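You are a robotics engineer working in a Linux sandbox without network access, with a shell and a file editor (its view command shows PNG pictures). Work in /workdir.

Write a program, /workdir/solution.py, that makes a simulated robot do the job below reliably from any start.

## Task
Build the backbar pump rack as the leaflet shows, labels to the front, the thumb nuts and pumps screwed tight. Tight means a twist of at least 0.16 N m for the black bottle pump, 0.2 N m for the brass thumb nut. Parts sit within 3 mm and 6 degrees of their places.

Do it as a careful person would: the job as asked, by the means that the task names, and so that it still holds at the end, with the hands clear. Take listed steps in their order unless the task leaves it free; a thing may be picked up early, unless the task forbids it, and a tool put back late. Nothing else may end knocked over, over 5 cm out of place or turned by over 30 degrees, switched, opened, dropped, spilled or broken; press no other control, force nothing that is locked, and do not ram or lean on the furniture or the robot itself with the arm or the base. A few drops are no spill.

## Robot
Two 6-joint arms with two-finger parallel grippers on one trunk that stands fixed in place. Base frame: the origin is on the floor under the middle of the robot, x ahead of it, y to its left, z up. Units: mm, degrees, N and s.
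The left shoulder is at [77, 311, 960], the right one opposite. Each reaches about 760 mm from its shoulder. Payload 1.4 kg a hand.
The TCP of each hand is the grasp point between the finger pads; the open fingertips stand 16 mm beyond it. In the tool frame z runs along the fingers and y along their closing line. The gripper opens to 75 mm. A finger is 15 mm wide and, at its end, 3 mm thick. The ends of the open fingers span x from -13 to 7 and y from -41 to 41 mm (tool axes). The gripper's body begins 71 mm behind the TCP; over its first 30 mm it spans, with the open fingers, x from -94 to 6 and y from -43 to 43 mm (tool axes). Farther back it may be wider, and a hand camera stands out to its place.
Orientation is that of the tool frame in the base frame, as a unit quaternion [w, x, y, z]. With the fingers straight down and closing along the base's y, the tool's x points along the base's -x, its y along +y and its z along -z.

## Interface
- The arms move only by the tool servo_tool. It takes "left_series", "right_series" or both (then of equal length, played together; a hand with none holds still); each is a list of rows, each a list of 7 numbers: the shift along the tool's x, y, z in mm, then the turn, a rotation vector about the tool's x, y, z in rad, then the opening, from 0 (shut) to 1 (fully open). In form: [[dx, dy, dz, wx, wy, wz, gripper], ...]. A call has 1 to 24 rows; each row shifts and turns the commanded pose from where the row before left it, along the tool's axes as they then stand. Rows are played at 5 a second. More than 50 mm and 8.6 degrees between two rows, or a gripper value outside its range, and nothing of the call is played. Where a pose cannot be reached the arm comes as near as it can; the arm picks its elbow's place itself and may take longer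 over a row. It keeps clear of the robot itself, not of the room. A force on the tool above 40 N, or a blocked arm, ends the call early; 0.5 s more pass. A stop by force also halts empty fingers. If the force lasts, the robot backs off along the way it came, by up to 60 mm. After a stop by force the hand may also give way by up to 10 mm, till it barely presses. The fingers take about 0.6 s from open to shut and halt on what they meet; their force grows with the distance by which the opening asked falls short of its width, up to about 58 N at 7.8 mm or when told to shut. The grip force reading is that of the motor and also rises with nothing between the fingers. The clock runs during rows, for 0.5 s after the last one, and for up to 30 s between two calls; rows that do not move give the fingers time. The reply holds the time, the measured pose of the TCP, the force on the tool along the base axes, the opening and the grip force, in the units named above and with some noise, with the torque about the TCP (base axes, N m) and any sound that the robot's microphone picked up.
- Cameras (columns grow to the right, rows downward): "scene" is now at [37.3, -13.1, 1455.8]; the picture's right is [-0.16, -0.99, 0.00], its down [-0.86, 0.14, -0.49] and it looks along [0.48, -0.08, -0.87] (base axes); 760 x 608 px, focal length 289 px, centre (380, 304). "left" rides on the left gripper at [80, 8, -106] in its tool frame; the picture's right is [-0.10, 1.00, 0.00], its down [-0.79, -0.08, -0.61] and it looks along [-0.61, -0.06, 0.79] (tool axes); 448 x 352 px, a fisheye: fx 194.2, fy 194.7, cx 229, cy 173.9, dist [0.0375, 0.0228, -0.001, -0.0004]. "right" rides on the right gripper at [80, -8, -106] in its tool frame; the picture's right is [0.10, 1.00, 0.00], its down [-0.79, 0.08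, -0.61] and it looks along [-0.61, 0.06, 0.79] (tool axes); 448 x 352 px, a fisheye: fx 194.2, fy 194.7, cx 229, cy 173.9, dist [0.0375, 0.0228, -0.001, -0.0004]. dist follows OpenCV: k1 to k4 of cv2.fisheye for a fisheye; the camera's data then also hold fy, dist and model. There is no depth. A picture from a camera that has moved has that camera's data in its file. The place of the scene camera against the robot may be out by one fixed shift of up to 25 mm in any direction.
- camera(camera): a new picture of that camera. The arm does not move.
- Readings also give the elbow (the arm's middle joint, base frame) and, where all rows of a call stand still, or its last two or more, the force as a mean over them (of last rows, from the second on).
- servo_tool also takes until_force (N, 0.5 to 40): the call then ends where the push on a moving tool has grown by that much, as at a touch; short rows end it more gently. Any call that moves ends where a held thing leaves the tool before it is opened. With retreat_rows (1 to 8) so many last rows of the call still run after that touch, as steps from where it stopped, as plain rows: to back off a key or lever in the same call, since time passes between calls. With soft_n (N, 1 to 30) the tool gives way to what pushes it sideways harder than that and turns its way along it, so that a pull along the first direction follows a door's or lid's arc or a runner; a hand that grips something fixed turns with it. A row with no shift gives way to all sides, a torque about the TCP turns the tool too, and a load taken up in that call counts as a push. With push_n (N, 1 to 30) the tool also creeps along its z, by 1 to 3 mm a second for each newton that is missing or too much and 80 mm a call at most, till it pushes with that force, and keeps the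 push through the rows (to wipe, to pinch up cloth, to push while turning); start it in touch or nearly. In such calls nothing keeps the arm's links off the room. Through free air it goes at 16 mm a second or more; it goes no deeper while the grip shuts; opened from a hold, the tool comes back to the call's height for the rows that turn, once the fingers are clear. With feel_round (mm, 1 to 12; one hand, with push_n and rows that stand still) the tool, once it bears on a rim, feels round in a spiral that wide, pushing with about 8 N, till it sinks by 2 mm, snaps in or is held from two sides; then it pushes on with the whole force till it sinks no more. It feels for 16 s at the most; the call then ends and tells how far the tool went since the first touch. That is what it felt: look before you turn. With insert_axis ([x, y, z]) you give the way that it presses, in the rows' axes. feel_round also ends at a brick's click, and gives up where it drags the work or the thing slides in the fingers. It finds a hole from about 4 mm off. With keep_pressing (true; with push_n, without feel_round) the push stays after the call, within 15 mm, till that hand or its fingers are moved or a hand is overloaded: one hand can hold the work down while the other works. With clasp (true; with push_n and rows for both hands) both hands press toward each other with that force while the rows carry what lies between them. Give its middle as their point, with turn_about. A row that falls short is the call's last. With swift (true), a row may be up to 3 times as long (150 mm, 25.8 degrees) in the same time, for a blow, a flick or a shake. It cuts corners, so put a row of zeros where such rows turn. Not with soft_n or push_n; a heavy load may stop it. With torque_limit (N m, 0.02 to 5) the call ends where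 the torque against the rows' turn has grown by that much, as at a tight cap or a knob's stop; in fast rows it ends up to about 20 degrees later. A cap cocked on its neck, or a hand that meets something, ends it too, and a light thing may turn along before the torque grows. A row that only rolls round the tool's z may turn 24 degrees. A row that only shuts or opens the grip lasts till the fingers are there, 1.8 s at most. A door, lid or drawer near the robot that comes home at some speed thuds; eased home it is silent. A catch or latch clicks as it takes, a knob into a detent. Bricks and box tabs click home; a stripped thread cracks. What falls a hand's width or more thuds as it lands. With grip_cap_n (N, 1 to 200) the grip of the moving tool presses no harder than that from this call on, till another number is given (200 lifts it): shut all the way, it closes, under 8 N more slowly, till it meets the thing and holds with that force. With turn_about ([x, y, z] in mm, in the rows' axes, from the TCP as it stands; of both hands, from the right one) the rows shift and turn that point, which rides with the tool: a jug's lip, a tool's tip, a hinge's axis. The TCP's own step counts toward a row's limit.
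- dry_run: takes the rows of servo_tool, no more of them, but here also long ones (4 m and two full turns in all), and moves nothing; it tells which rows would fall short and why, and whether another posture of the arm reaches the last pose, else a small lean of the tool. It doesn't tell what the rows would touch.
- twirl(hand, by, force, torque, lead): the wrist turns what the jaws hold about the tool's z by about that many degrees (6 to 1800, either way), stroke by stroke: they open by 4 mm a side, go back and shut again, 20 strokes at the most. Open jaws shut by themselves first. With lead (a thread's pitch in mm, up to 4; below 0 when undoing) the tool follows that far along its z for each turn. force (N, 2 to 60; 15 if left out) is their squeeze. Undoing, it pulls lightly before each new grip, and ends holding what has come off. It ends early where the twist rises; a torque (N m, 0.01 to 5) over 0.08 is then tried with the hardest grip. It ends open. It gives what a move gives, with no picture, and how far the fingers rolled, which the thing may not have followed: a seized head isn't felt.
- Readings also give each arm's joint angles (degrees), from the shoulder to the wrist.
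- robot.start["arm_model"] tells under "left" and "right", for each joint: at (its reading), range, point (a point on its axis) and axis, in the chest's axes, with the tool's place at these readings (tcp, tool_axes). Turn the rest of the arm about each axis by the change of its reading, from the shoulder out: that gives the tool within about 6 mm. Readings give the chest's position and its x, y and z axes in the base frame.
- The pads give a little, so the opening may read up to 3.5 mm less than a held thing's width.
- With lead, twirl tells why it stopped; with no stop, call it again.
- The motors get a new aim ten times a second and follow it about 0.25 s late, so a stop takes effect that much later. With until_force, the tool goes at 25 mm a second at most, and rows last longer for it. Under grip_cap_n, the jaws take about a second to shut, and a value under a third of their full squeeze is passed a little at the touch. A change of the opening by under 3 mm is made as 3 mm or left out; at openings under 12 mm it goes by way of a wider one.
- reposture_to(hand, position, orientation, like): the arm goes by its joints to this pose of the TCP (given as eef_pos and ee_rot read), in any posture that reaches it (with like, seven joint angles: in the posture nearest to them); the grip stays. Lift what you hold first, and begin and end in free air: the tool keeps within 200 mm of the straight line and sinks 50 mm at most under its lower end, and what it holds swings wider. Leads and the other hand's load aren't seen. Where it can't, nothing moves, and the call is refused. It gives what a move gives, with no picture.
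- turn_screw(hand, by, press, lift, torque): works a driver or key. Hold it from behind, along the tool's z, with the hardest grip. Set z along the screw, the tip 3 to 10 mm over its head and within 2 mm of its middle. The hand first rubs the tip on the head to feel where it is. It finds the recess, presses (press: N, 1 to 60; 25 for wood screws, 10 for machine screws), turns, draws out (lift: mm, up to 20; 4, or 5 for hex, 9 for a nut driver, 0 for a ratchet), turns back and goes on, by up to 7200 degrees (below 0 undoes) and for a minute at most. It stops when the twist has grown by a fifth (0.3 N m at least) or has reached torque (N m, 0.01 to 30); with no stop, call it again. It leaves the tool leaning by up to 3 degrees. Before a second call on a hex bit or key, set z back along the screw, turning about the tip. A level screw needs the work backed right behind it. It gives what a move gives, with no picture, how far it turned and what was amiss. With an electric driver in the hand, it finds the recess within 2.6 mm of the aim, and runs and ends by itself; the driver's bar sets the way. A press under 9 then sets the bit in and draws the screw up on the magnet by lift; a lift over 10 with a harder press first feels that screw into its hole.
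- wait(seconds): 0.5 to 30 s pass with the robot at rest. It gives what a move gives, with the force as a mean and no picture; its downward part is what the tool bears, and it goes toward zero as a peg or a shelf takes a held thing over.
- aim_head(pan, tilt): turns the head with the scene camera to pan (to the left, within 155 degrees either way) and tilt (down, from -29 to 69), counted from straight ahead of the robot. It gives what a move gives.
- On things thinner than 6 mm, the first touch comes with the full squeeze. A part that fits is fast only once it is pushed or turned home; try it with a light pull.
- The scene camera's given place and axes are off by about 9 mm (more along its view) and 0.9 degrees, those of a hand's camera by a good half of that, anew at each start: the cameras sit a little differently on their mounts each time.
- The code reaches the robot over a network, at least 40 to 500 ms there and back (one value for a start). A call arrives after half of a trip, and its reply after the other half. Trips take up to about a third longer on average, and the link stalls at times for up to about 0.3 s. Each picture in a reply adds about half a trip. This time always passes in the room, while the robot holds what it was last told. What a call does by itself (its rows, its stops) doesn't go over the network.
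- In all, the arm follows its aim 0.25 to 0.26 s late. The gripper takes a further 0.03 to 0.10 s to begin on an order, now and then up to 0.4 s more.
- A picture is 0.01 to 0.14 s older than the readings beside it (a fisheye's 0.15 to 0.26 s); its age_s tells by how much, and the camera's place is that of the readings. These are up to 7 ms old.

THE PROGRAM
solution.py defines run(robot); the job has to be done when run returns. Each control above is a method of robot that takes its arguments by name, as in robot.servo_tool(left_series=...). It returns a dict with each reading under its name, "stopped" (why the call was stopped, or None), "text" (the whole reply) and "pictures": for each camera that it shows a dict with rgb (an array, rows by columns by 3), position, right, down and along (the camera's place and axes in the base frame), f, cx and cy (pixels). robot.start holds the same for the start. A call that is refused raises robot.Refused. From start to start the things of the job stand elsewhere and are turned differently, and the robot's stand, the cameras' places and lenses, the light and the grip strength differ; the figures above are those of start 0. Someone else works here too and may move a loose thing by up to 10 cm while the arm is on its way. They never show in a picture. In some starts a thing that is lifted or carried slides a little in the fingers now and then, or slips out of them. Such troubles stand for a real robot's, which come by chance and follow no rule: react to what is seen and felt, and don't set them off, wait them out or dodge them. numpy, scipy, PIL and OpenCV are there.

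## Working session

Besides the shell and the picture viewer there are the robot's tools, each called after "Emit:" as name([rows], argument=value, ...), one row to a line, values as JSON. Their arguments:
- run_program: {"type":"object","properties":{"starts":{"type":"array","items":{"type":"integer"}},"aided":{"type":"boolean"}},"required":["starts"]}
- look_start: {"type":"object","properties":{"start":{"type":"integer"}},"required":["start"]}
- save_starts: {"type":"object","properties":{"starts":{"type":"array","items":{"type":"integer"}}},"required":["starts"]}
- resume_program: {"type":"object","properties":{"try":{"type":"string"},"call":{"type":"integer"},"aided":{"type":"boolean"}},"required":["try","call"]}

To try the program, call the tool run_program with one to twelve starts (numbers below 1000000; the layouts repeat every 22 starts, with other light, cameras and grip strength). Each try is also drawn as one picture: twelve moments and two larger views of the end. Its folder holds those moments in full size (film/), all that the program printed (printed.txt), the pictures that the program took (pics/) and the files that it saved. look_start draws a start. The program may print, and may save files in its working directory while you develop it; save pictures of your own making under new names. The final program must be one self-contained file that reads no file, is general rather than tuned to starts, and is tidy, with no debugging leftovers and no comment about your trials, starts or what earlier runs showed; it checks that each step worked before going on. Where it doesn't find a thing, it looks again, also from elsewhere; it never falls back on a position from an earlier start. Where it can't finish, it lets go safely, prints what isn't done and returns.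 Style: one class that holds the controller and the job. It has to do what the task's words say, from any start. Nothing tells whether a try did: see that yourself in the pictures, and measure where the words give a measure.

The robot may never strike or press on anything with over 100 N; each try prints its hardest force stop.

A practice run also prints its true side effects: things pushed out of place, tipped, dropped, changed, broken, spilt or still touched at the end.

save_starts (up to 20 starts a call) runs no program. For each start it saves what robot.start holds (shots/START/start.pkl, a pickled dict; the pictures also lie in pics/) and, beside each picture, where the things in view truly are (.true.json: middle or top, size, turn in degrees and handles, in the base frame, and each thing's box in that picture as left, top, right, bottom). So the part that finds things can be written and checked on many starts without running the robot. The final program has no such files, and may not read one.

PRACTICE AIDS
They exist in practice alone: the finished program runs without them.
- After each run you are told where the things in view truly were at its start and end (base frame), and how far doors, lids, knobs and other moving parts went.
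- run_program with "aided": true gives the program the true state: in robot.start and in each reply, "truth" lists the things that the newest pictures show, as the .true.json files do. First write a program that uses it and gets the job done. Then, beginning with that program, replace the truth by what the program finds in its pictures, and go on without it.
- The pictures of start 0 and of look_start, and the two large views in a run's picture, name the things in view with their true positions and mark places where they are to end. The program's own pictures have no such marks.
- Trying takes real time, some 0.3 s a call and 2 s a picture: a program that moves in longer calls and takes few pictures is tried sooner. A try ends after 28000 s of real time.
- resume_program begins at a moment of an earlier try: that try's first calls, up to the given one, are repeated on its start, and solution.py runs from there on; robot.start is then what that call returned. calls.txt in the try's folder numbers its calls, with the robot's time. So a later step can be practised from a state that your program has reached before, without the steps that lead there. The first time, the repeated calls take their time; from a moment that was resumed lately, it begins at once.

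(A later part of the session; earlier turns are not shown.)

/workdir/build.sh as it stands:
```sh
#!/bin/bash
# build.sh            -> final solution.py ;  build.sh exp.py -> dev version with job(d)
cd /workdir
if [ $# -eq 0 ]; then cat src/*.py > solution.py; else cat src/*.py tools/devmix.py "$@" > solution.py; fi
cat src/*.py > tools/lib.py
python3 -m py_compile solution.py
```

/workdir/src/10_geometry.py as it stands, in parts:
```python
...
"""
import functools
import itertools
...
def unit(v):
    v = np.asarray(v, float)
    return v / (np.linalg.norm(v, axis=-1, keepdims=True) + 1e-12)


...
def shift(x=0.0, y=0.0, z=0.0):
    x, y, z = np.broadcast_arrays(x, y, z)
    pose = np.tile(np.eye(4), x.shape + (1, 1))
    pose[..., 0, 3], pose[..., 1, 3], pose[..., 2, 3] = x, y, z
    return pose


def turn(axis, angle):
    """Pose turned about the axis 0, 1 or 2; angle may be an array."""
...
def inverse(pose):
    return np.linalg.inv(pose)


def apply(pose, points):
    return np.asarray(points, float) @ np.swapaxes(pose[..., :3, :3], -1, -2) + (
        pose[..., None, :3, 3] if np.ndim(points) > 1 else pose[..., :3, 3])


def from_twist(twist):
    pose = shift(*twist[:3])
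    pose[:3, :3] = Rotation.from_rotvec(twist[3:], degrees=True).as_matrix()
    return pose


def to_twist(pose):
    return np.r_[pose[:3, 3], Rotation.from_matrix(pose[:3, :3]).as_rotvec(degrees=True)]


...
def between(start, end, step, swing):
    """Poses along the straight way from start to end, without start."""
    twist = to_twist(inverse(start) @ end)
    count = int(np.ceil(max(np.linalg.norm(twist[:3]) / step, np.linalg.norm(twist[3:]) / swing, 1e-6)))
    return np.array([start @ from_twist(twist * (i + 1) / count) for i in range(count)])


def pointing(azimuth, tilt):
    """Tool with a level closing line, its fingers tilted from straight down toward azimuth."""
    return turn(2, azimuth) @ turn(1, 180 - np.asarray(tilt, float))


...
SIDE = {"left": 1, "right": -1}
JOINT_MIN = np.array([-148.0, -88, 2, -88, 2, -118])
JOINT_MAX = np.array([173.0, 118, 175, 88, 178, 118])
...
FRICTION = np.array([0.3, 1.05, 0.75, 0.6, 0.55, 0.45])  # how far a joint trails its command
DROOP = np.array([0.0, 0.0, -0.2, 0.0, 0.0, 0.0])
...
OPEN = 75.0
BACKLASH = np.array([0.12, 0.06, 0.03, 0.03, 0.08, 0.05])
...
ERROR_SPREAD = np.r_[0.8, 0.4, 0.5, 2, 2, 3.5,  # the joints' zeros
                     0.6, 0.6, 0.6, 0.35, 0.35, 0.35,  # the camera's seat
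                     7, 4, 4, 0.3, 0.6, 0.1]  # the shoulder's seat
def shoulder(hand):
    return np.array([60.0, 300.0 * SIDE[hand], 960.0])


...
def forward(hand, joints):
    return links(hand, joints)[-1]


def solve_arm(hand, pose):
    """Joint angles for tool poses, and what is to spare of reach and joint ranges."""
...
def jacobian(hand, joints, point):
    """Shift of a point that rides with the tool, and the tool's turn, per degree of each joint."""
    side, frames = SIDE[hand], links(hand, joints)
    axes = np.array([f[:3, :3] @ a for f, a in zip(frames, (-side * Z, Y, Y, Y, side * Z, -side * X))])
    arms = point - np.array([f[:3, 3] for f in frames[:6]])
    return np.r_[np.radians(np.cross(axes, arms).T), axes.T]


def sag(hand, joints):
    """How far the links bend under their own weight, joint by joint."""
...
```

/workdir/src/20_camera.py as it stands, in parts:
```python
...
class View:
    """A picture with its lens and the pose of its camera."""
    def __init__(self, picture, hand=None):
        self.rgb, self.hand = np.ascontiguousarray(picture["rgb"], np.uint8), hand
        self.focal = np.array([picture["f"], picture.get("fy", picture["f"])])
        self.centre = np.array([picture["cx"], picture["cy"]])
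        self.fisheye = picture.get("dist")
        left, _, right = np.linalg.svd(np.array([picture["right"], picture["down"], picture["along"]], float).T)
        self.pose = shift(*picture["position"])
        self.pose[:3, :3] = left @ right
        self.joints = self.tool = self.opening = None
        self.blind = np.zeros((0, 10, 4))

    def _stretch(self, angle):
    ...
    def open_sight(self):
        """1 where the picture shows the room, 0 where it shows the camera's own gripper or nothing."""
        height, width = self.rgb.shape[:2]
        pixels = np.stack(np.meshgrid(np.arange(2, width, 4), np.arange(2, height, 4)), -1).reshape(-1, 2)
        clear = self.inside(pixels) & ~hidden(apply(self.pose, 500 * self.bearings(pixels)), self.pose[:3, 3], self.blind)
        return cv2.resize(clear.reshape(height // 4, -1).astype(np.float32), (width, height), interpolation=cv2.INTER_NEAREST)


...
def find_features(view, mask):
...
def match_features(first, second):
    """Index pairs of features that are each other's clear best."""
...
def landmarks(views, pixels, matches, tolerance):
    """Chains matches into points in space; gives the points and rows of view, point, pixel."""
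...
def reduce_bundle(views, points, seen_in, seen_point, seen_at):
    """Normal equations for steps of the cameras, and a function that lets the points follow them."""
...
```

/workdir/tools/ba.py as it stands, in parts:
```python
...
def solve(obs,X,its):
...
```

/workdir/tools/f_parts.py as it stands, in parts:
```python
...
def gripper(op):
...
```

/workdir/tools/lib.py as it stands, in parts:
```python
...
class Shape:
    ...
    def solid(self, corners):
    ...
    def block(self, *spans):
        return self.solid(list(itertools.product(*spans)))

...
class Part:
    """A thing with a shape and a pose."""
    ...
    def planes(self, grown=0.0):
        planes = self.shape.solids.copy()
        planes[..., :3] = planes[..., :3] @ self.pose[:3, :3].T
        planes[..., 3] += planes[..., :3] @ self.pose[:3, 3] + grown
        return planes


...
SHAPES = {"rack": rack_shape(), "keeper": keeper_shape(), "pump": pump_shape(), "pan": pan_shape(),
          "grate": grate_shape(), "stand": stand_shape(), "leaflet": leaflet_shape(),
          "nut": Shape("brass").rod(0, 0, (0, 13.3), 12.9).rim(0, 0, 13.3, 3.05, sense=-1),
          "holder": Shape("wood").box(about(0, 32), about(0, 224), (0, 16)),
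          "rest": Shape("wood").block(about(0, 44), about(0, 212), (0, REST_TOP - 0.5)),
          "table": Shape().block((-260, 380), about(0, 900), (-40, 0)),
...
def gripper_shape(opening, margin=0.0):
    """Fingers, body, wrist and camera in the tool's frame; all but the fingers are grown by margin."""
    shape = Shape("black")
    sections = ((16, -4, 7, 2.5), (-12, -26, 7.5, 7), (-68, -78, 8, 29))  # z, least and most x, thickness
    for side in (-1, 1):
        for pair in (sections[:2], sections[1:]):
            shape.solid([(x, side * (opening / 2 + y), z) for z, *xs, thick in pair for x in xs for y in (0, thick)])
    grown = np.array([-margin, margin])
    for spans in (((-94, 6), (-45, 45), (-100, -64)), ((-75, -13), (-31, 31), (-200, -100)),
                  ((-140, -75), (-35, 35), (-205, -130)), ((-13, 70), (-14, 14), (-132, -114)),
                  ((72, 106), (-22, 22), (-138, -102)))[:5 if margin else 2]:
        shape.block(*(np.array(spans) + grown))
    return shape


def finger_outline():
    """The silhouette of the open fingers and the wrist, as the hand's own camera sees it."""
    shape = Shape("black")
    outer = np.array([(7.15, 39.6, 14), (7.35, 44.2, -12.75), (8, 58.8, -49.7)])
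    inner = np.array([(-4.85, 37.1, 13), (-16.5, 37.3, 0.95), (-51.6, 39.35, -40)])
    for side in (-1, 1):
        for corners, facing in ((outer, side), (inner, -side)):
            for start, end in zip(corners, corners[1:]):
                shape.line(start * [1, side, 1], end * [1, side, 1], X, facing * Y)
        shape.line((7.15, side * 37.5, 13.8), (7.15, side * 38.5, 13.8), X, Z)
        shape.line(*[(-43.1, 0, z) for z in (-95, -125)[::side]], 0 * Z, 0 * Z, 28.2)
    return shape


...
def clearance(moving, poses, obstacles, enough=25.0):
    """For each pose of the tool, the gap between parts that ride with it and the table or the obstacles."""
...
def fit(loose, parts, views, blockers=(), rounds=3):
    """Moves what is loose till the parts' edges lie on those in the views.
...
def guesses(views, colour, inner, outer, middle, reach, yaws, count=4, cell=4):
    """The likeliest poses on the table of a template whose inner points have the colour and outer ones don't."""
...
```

View /workdir/v/a.png

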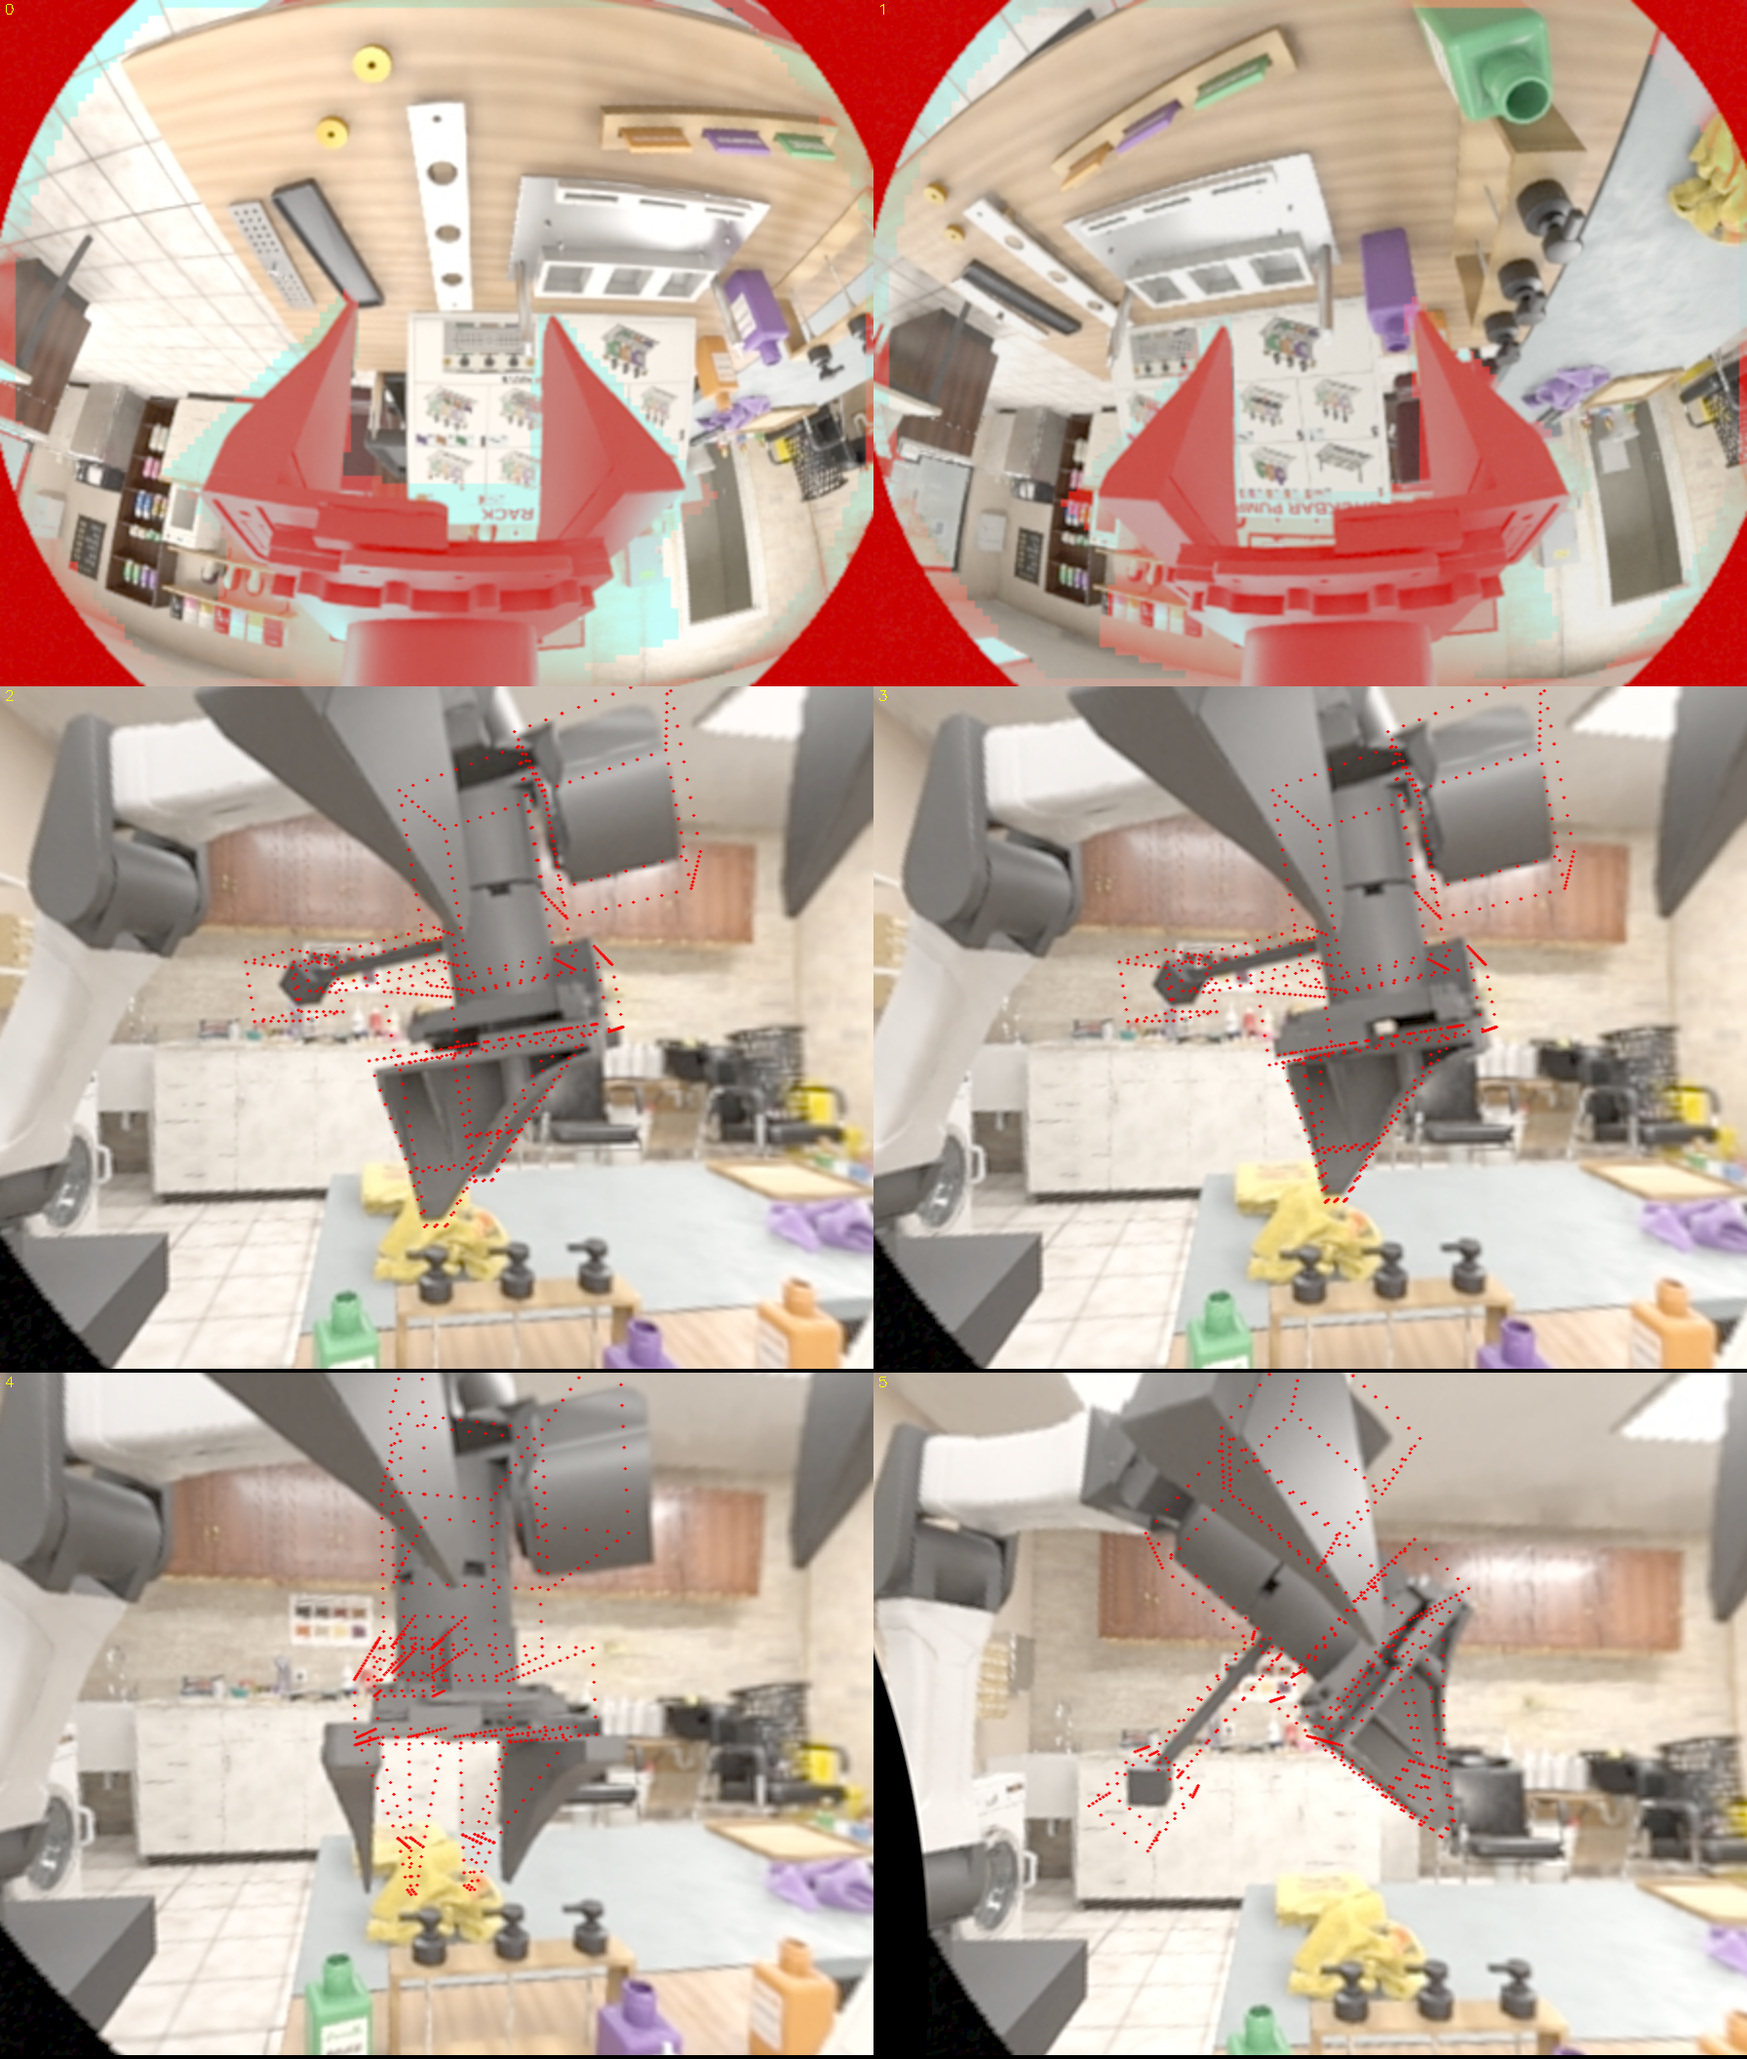

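```bash
cd /workdir && python3 - <<'E'
s=open('src/30_shapes.py').read()
old=s[s.index("    grown = np.array([-margin, margin])"):s.index("def finger_outline")]
new='''    grown = np.array([-margin, margin])
    shape.block(*(np.array([(-94, 6), (-46, 46), (-100, -65)]) + grown))
    shape.block(*(np.array([(-75, -13), (-31, 31), (-220, -100)]) + grown))
    if margin:
        shape.block(*(np.array([(-13, 78), (-14, 14), (-130, -116)]) + grown))
        cube = list(itertools.product(*(np.array([(-12, 12), (-20, 20), (-12, 12)]) + grown)))
        shape.solid(apply(shift(87, 0, -116) @ turn(1, -37.6), cube))
    return shape


'''
s=s.replace(old,new)
open('src/30_shapes.py','w').write(s)
s=open('src/20_camera.py').read()
s=s.replace('''        self.joints = self.tool = self.opening = None
        self.blind = np.zeros((0, 10, 4))
''','''        self.joints = self.opening = self.mount = None

    @property
    def blind(self):
        """The solids of the camera's own gripper."""
        if self.mount is None:
            return np.zeros((0, 10, 4))
        return Part("gripper", gripper_shape(round(self.opening)), self.pose @ inverse(self.mount)).planes(1.2)
''')
open('src/20_camera.py','w').write(s)
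E
cat > src/50_control.py <<'E'
# ------------------------------------------------------------------ the robot

TABLE_HEIGHT = 740.0
PARKED = np.array([-60.0, 0, 88, 80, 90, 0])
TOE = np.array([6.5, 0, 15.5])  # the lowest corner of a tilted finger
# Where each hand takes its first pictures: bearing from the rack's, distance, height, azimuth, tilt, roll.
TOUR = ((45, 250, 270, -15, 5, 0), (38, 370, 270, -50, 35, 20), (28, 460, 280, -50, 50, -15),
        (12, 445, 300, 10, 55, 25), (5, 340, 270, 35, 20, -20), (-14, 330, 260, 35, 10, 25),
        (-7, 490, 270, 55, 45, 0), (6, 510, 250, 0, 35, -25), (20, 330, 330, -20, 40, 0))


class Trouble(Exception):
    """A step that did not work; it may be tried again."""


class RackBuilder:
    """Poses are in the rack's frame, with z = 0 on the table, once the survey has found the rack."""

    def __init__(self, robot):
        self.robot, self.reply = robot, robot.start
        self.aim = {hand: self.read_pose(hand) for hand in SIDE}
        self.opening = dict.fromkeys(SIDE, OPEN)
        self.base = {hand: shift(z=-TABLE_HEIGHT) for hand in SIDE}
        self.zeros = {hand: np.zeros(6) for hand in SIDE}
        self.mount = {hand: inverse(self.aim[hand]) @ View(robot.start["pictures"][hand]).pose for hand in SIDE}
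        self.parts, self.held = {}, dict.fromkeys(SIDE)

    # -------------------------------------------------------------- where the hands are

    def read_pose(self, hand):
        pose = shift(*self.reply[f"{hand}_eef_pos"])
        pose[:3, :3] = Rotation.from_quat(self.reply[f"{hand}_ee_rot"], scalar_first=True).as_matrix()
        return pose

    def gap(self, hand):
        return self.reply[f"{hand}_opening"]

    def trailing(self, hand):
        return solve_arm(hand, self.aim[hand])[0] - solve_arm(hand, self.read_pose(hand))[0]

    def link_angles(self, hand):
        """Joint readings with bending and backlash added, but without the errors of the joints' zeros."""
        joints = solve_arm(hand, self.read_pose(hand))[0]
        return joints + sag(hand, joints) - BACKLASH * np.tanh(self.trailing(hand) / 0.15)

    def joints(self, hand):
        return self.link_angles(hand) + self.zeros[hand]

    def tool(self, hand, joints=None):
        return self.base[hand] @ forward(hand, self.joints(hand) if joints is None else joints)

    def reach(self, hand, poses):
        """Joint angles for poses of the tool, and how much the arm has to spare there."""
        joints, spare = solve_arm(hand, inverse(self.base[hand]) @ poses)
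        read = joints - self.zeros[hand]
        return joints, np.minimum(spare, 2 * np.minimum(read - JOINT_MIN, JOINT_MAX - read).min(-1))

    def look(self, hand):
        view = View(self.robot.camera(camera=hand)["pictures"][hand], hand)
        view.joints, view.opening, view.mount = self.link_angles(hand), self.gap(hand), self.mount[hand]
        view.pose = self.tool(hand) @ view.mount
        return view

    # -------------------------------------------------------------- moving

    def play(self, hand, aims, openings=None, **options):
        """Sends commanded poses, one a row, with the opening in mm for each."""
        openings = np.broadcast_to(self.opening[hand] if openings is None else openings, len(aims))
        rows = []
        for aim, opening in zip(aims, openings):
            for pose in between(self.aim[hand], aim, 48, 8.3):
                twist = to_twist(inverse(self.aim[hand]) @ pose)
                rows.append(np.r_[twist[:3], np.radians(twist[3:]), np.clip(opening / OPEN, 0, 1)].tolist())
                self.aim[hand] = pose
        for i in range(0, len(rows), 24):
            self.reply = self.robot.servo_tool(**{f"{hand}_series": rows[i:i + 24]}, **options)
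            self.opening[hand] = OPEN * rows[i:i + 24][-1][6]
            if self.reply["stopped"]:
                self.aim[hand] = self.read_pose(hand)
                raise Trouble(f"the {hand} arm stopped: {self.reply['stopped']}")

    def command(self, hand, joints, heading):
        """The command that brings the joints to true angles when they move the ways of heading."""
        return forward(hand, joints - self.zeros[hand] - sag(hand, joints) + DROOP + heading * (FRICTION + BACKLASH))

    def plan_rows(self, hand, path):
        """Commands for a path of true joint angles, each joint led by its friction."""
        heading = np.clip((self.trailing(hand) - DROOP) / FRICTION, -1, 1)
        aims, last = [], self.joints(hand)
        for joints in path:
            heading = np.clip(heading + (joints - last) / 0.12, -1, 1)
            aims.append(self.command(hand, joints, heading))
            last = joints
        return aims

    def follow(self, hand, poses, openings=None, **options):
        joints, spare = self.reach(hand, np.asarray(poses))
        if spare.min() < -1:
            raise Trouble(f"the {hand} arm can't reach that far")
        self.play(hand, self.plan_rows(hand, joints), openings, **options)

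    def glide(self, hand, goal, step=12, swing=6):
        self.follow(hand, between(self.tool(hand), goal, step, swing))

    def swing(self, hand, joints):
        """Goes by the joints, through air that is known to be free."""
        start = self.joints(hand)
        count = int(np.abs(joints - start).max() / 4.5) + 2
        self.play(hand, self.plan_rows(hand, np.linspace(start, joints, count)[1:]))

    def settle(self, hand, goal, point=(0, 0, 0), within=(0.6, 0.6, 0.8), angle=0.8, tries=8):
        """Nudges joints until a point of the tool (tool frame) is at its goal; tells whether it is."""
        scale = 1 / np.r_[within, np.broadcast_to(angle, 3)]
        loaded = np.where(np.abs(self.trailing(hand) - DROOP) > 0.5 * FRICTION, np.sign(self.trailing(hand) - DROOP), 0)
        for attempt in range(tries + 1):
            joints = self.joints(hand)
            now = self.tool(hand, joints)
            miss = scale * np.r_[apply(goal, point) - apply(now, point), to_twist(goal @ inverse(now))[3:]]
            if np.abs(miss).max() < 1 or attempt == tries:
                break
            slope = np.kron(np.eye(2), self.base[hand][:3, :3]) @ jacobian(hand, joints, apply(forward(hand, joints), point))
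            step = self.cheapest_step(scale[:, None] * slope, miss, loaded)
            lag, way = self.trailing(hand), np.sign(step)
            fresh = np.where(way == loaded, lag, DROOP + way * 0.8 * FRICTION)
            lag = np.where(way == 0, lag, fresh + step)
            loaded = np.where(way == 0, loaded, way)
            self.play(hand, [forward(hand, solve_arm(hand, self.read_pose(hand))[0] + lag)])
        return np.abs(miss).max() < 1

    @staticmethod
    def cheapest_step(slope, miss, loaded):
        """The joint step that best makes up for miss; a joint that has to turn back is the less sure."""
        best, lever = (np.inf, None), np.linalg.norm(slope, axis=0)
        for used in itertools.product((False, True), repeat=6):
            part, step = slope[:, used], np.zeros(6)
            step[list(used)] = np.linalg.solve(part.T @ part + 0.3 * np.eye(sum(used)), part.T @ miss)
            doubt = np.where(np.sign(step) == loaded, 0.03, 0.13) * lever * used
            cost = np.sum((miss - slope @ step) ** 2) + np.sum(doubt ** 2)
            if any(used) and cost < best[0]:
                best = cost, step
        return best[1]

    def set_opening(self, hand, opening, **options):
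        self.play(hand, [self.aim[hand]], opening, **options)

    # -------------------------------------------------------------- keeping clear

    def obstacles(self, hand, without=()):
        other = next(h for h in SIDE if h != hand)
        away = list(without) + [self.held[hand] and self.held[hand].name]
        return ([part for name, part in self.parts.items() if name not in away]
                + [Part("other hand", gripper_shape(round(self.gap(other)), 20), self.tool(other))])

    def riding(self, hand, opening=None):
        """The gripper and what it holds, in the tool's frame."""
        opening = max(self.gap(hand), self.opening[hand]) if opening is None else opening
        return [Part("gripper", gripper_shape(round(opening), 4), np.eye(4))] + [p for p in [self.held[hand]] if p]

    def detours(self, hand, pose):
        """Joint angles for the pose and for poses above it, drawn back toward the shoulder."""
        back = unit((apply(self.base[hand], shoulder(hand)) - pose[:3, 3]) * [1, 1, 0])
        found = [self.reach(hand, pose)[0]]
        for lift, pull in ((30, 0), (70, 0), (120, 0), (170, 0), (30, 50), (80, 60), (140, 60), (200, 70), (150, 140), (260, 150)):
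            joints, spare = self.reach(hand, shift(*(lift * Z + pull * back)) @ pose @ turn(1, np.array([0, -8, -16])))
            found += list(joints[spare > 3][:1])
        return found

    def travel(self, hand, goal):
        """Takes the hand to a pose by the shortest way found that keeps clear of everything."""
        moving, obstacles, start = self.riding(hand), self.obstacles(hand), self.tool(hand)
        ends = np.array([start, goal])
        room = clearance(moving, ends, obstacles)
        stops = self.detours(hand, start), self.detours(hand, goal)

        def length(a, b):
            return np.abs(b - a) @ [9, 8, 7, 3.5, 3, 2] / 1.8

        @functools.cache
        def leg(a, b):
            a, b = stops[a[0]][a[1]], stops[b[0]][b[1]]
            path = np.linspace(a, b, int(length(a, b) / 9) + 2)[1:]
            poses = self.tool(hand, path)
            apart = np.linalg.norm(poses[:, None, :3, 3] - ends[:, :3, 3], axis=2)
            gaps = clearance(moving, poses, obstacles)
            return path, gaps, np.min(gaps - np.minimum(18, np.min(room - 1.5 + 0.25 * apart, 1)))

        routes = sorted(itertools.product(range(len(stops[0])), range(len(stops[1]))), key=lambda r: sum(
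            map(length, (stops[0][0], stops[0][r[0]], stops[1][r[1]]), (stops[0][r[0]], stops[1][r[1]], stops[1][0]))))
        best, margin = None, -12
        for i, j in routes:
            legs = [((0, 0), (0, i)), ((1, j), (1, 0)), ((0, i), (1, j))]
            if all(leg(*pair)[2] > margin for pair in legs):
                best, margin = [leg(*legs[k]) for k in (0, 2, 1)], min(leg(*pair)[2] for pair in legs)
                if margin >= 0:
                    break
        if best is None or min(b[1].min() for b in best) < min(1, room.min() - 2):
            raise Trouble(f"no free way for the {hand} hand")
        path, gaps = (np.concatenate([b[k] for b in best]) for k in (0, 1))
        path, gaps = np.r_[[stops[0][0]], path], np.r_[room[0], gaps]
        strides = np.r_[0, np.maximum(length(path[:-1], path[1:]), 1e-3)]
        covered = np.cumsum(strides)
        speed = np.minimum(np.clip(1.6 * ndimage.minimum_filter1d(gaps, 3), 10, 40), 10 + np.minimum(covered, covered[-1] - covered))
        clock = np.cumsum(strides / speed)
        ticks = np.linspace(0, clock[-1], int(clock[-1]) + 2)[1:]
        self.play(hand, self.plan_rows(hand, np.transpose([np.interp(ticks, clock, column) for column in path.T])))

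    def park(self, hand):
        self.travel(hand, self.tool(hand, PARKED))

    # -------------------------------------------------------------- calibration

    def camera_pose(self, hand, link_angles, errors):
        seat = shift(*shoulder(hand)) @ from_twist(errors[12:]) @ shift(*-shoulder(hand))
        return self.base[hand] @ seat @ forward(hand, link_angles + errors[:6]) @ self.mount[hand] @ from_twist(errors[6:12])

    def find_mount(self, hand, views):
        """Seats the camera on its gripper by the outline of the fingers, which all views share."""
        steady = copy.copy(views[0])
        steady.rgb = np.percentile([view.rgb for view in views], 60, axis=0).astype(np.uint8)
        steady.pose, steady.mount = self.mount[hand], None
        fingers = Part("fingers", finger_outline(), np.eye(4))
        share = fit([([steady], shift(*steady.pose[:3, 3]), [5, 4, 5, 0.4, 0.4, 0.4])], [fingers], [steady])[0]
        if share[0] < 0.5:
            raise Trouble(f"the {hand} camera doesn't see its fingers")
        self.mount[hand] = steady.pose
        for view in views:
            view.pose, view.mount = self.tool(hand, view.joints) @ steady.pose, steady.pose

    def calibrate(self, views):
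        """Finds the errors of the joints' zeros and of the seats from features that the pictures share."""
        features = [find_features(view, ndimage.binary_erosion(view.open_sight(), iterations=3)) for view in views]
        matches = {(i, j): match_features(features[i][1], features[j][1])
                   for i, j in itertools.combinations(range(len(views)), 2)
                   if views[i].pose[:3, 2] @ views[j].pose[:3, 2] > 0.5}
        count, own = len(views), {"left": slice(0, 18), "right": slice(18, 36)}
        spread = np.r_[ERROR_SPREAD, ERROR_SPREAD, np.tile([0.3, 0.3, 0.3, 0.06, 0.06, 0.06], count)]
        state = np.zeros(len(spread))
        for tolerance in (0.12, 0.05, 0.015, 0.006):
            points, *sightings = landmarks(views, [f[0] for f in features], matches, tolerance)
            if len(points) < 100:
                raise Trouble("the hand cameras see too little to calibrate the arms")
            for _ in range(6):
                slope = np.c_[np.zeros((6 * count, 36)), np.eye(6 * count)]
                for i, view in enumerate(views):
                    first, *nudged = (self.camera_pose(view.hand, view.joints, state[own[view.hand]] + nudge)
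                                      for nudge in np.r_[np.zeros((1, 18)), 0.01 * np.eye(18)])
                    slope[6 * i:6 * i + 6, own[view.hand]] = np.transpose([to_twist(inverse(first) @ p) for p in nudged]) / 0.01
                normal, pull, follow, self.error = reduce_bundle(views, points, *sightings)
                step = np.linalg.solve(slope.T @ normal @ slope + np.diag(spread ** -2), slope.T @ pull - state / spread ** 2)
                state, points = state + step, follow(slope @ step)
                for view, twist in zip(views, state[36:].reshape(-1, 6)):
                    view.pose = self.camera_pose(view.hand, view.joints, state[own[view.hand]]) @ from_twist(twist)
        for hand in SIDE:
            errors = state[own[hand]]
            self.base[hand] = self.base[hand] @ shift(*shoulder(hand)) @ from_twist(errors[12:]) @ shift(*-shoulder(hand))
            self.zeros[hand], self.mount[hand] = errors[:6], self.mount[hand] @ from_twist(errors[6:12])
        self.state, self.points = state, len(points)

    def take_tour(self, hand):
        """Pictures of the table from high above it, in many postures."""
        middle = apply(self.base[hand], shoulder(hand)) * [1, 1, 0]
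        toward, side, views = np.degrees(np.arctan2(-middle[1], -middle[0])), SIDE[hand], []
        for bearing, distance, height, azimuth, tilt, roll in TOUR:
            pose = shift(*middle) @ turn(2, toward + side * bearing) @ shift(distance, 0, height)
            self.swing(hand, self.reach(hand, pose @ pointing(side * azimuth, tilt) @ turn(2, roll))[0])
            views.append(self.look(hand))
        self.swing(hand, PARKED)
        return views

E
sed -i 's/^import functools/import copy\nimport functools/' src/10_geometry.py
cat > tools/devmix.py <<'E'


import pickle, time, traceback, os, glob
np.set_printoptions(precision=2, suppress=True, linewidth=170)
class Spy:
    """dev only: records every call"""
    def __init__(s, robot):
        s.r=robot; s.start=robot.start; s.Refused=robot.Refused; s.n=0; s.calls=[]; s.truth=robot.start.get('truth'); s.t=0
    def __getattr__(s, name):
        def f(**kw):
            r=getattr(s.r,name)(**kw); s.n+=1
            if r.get('truth'): s.truth=r['truth']
            s.t=r.get('time_s',s.t)
            s.calls.append((s.n,name,kw,{k:v for k,v in r.items() if k not in('pictures','text')}))
            extra=[l for l in r['text'].split('\n') if 'sound' in l or 'note' in l.lower()]
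            if r.get('stopped') or extra: log('   [call',s.n,'stopped:',r.get('stopped'),extra,']')
            return r
        return f
LOG=[None]
def log(*a):
    if LOG[0] is None: LOG[0]=open('log.txt','w')
    print(*[x.round(2) if isinstance(x,np.ndarray) else round(float(x),2) if isinstance(x,(float,np.floating)) else x for x in a],file=LOG[0],flush=True)
def slim(v):
    return {k:(cv2.imencode('.png',x)[1] if k=='rgb' else copy.deepcopy(x)) for k,x in v.__dict__.items()}
def fat(d):
    v=View.__new__(View);v.__dict__.update(d);v.rgb=cv2.imdecode(d['rgb'],1);return v
class Dev(RackBuilder):
    def __init__(s, robot):
        s.views=[]; s.marks={}; super().__init__(Spy(robot))
    def look(s, *a, **k):
        v=super().look(*a, **k); s.note(v); return v
    def note(s,v):
        v.call=s.robot.n; v.truth=s.robot.truth; s.views.append(v)
    def true(s,name):
        return [t for t in s.robot.truth if name in t['name']]
    def save(s):
        pickle.dump(dict(views=[slim(v) for v in s.views],calls=s.robot.calls,state=s.getstate()),open('log.pkl','wb'))
    def getstate(s):
        st={k:x for k,x in s.__dict__.items() if k not in('robot','reply','views','marks','parts','held')}
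        enc=lambda p:p and {**p.__dict__,'shape':next(k for k,x in SHAPES.items() if x is p.shape)}
        return copy.deepcopy((st,{k:enc(p) for k,p in s.parts.items()},{k:enc(p) for k,p in s.held.items()},{k:x for k,x in s.reply.items() if k not in('pictures','text')}))
    def setstate(s,S):
        def dec(d):
            if not d: return None
            p=Part.__new__(Part);p.__dict__.update(d);p.shape=SHAPES[d['shape']];return p
        s.__dict__.update(S[0]);s.parts={k:dec(d) for k,d in S[1].items()};s.held={k:dec(d) for k,d in S[2].items()};s.reply=S[3]
def run(robot):
    d=Dev(robot)
    try: job(d)
    finally: d.save(); log('cpu',time.process_time(),'robot',d.robot.t,'calls',d.robot.n)
E
cat > tools/ex6.py <<'E'
def job(d):
    for h in SIDE: d.swing(h,PARKED)
    v=View(d.robot.camera(camera='scene')['pictures']['scene']);v.pose=shift(z=-TABLE_HEIGHT)@v.pose;d.note(v)
    inner=np.array([(x,y,8) for x in np.linspace(-68,68,6) for y in np.linspace(-128,128,10)])
    outer=np.array([(x,y,8) for x in np.linspace(-68,68,10) for y in (-146,146)]+[(x,y,8) for x in (-88,110) for y in np.linspace(-128,128,16)])
    g=guesses([v],'grey',inner,outer,(500,0),(300,600),np.arange(-60,61,5),cell=6)
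    log([(s,to_twist(p)) for s,p in g]);F=g[0][1]
    for h in SIDE: d.base[h]=inverse(F)@d.base[h]
    v.pose=inverse(F)@v.pose
    V={h:d.take_tour(h) for h in SIDE}
    d.save();os.rename('log.pkl','raw.pkl')
    for h in SIDE: d.find_mount(h,V[h])
    t=time.process_time();d.calibrate(V['left']+V['right']);log('calib',d.points,d.error,time.process_time()-t,d.state[:18],d.state[18:36])
E
./build.sh tools/ex6.py; cat > tools/t.py <<'E'
from lib import *
np.set_printoptions(precision=1,suppress=True)
for h in SIDE:
  for toward in (-31*SIDE[h],):
    middle=shoulder(h)*[1,1,0]+[0,0,740];side=SIDE[h]
    for bearing, distance, height, azimuth, tilt, roll in TOUR:
        pose = shift(*middle) @ turn(2, toward + side * bearing) @ shift(distance, 0, height)@ pointing(side * azimuth, tilt) @ turn(2, roll)
        print(h,pose[:3,3],*solve_arm(h,pose))
  print(forward(h,PARKED))
E
python3 tools/t.py
```

```text
left [ 302.6  360.5 1010. ] [-12.4   0.4  96.8  78.   88.8 -13.4] 19.935340083714266
left [ 427.2  345.1 1010. ] [-13.7   5.   95.2  58.8  61.4 -71.3] 58.30660487612249
left [ 519.4  275.9 1020. ] [ -8.7  23.5  75.3  51.8  47.6 -35.1] 72.47281669097751
left [ 480.8  155.1 1040. ] [ 25.4   1.5 105.   19.6 103.4 -15.4] 136.8128400186543
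left [ 365.6  151.  1010. ] [ 25.6   5.4  91.9  66.  101.2  53. ] 43.903343719997224
left [ 293.3   66.7 1000. ] [46.5 15.  82.2 74.8 95.9 11.1] 26.46326346443098
left [ 446.1   -1.7 1010. ] [ 47.1  34.3  58.3  63.8 129.5  55.6] 38.50641393113585
left [522.2  84.5 990. ] [22.6 30.5 68.2 46.3 88.6 23. ] 57.131122926066325
left [ 383.9  237.  1070. ] [  5.5 -10.   98.9  54.   74.  -20. ] 68.08069401515664
[[  -0.5   -0.9    0.1  194.8]
 [  -0.8    0.5    0.2  533.5]
 [  -0.2    0.    -1.  1048.3]
 [   0.     0.     0.     1. ]]
right [ 302.6 -360.5 1010. ] [-12.4   0.4  96.8  78.   88.8 -13.4] 19.935340083714266
right [ 427.2 -345.1 1010. ] [-16.4  11.   88.1  61.3  60.4 -34.2] 53.3951506681763
right [ 519.4 -275.9 1020. ] [ -7.2  18.4  82.5  48.4  48.4 -63.3] 79.11366761874281
right [ 480.8 -155.1 1040. ] [ 19.2  -0.4 107.2  18.7  98.4  30.9] 135.66097549252123
right [ 365.6 -151.  1010. ] [ 29.9   9.6  87.   67.6 102.4  17.2] 40.88778045061571
right [ 293.3  -66.7 1000. ] [41.3 10.1 88.2 73.1 95.2 55.9] 29.745034378642885
right [ 446.1    1.7 1010. ] [ 47.1  34.3  58.3  63.8 129.5  55.6] 38.50641393113585
right [522.2 -84.5 990. ] [ 27.4  30.5  68.2  46.3  91.4 -23. ] 57.13112292606621
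right [ 383.9 -237.  1070. ] [  5.5 -10.   98.9  54.   74.  -20. ] 68.08069401515664
[[  -0.5    0.9    0.1  194.8]
 [   0.8    0.5   -0.2 -533.5]
 [  -0.2    0.    -1.  1048.3]
 [   0.     0.     0.     1. ]]
```

```bash
cd /workdir; ls; wc -l src/*.py tools/*.py; cat build.sh
```

```text
__pycache__
build.sh
mk.sh
pics
runs
shots
solution.py
src
start0
tools
v
   169 src/10_geometry.py
   151 src/20_camera.py
   234 src/30_shapes.py
   195 src/40_fitting.py
   269 src/50_control.py
    87 tools/ba.py
    26 tools/cam.py
     6 tools/crop.py
    34 tools/dev.py
    50 tools/devmix.py
    67 tools/dims.py
    39 tools/ex1.py
    23 tools/ex2.py
    23 tools/ex3.py
    31 tools/ex4.py
    20 tools/ex5.py
    13 tools/ex6.py
    12 tools/exc.py
    46 tools/f_all.py
    27 tools/f_dims.py
    46 tools/f_fing.py
    96 tools/f_parts.py
    10 tools/fr1.py
    11 tools/fr2.py
    24 tools/k2.py
    42 tools/kfit.py
    50 tools/kin.py
    19 tools/kin0.py
    15 tools/lay.py
  1018 tools/lib.py
     9 tools/load.py
    93 tools/old_shapes.py
    19 tools/plot.py
     8 tools/recal.py
    15 tools/sheet.py
    44 tools/show.py
     9 tools/t.py
     9 tools/t2.py
  3059 total
#!/bin/bash
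# build.sh            -> final solution.py ;  build.sh exp.py -> dev version with job(d)
cd /workdir
if [ $# -eq 0 ]; then cat src/*.py > solution.py; else cat src/*.py tools/devmix.py "$@" > solution.py; fi
cat src/*.py > tools/lib.py
python3 -m py_compile solution.py
```

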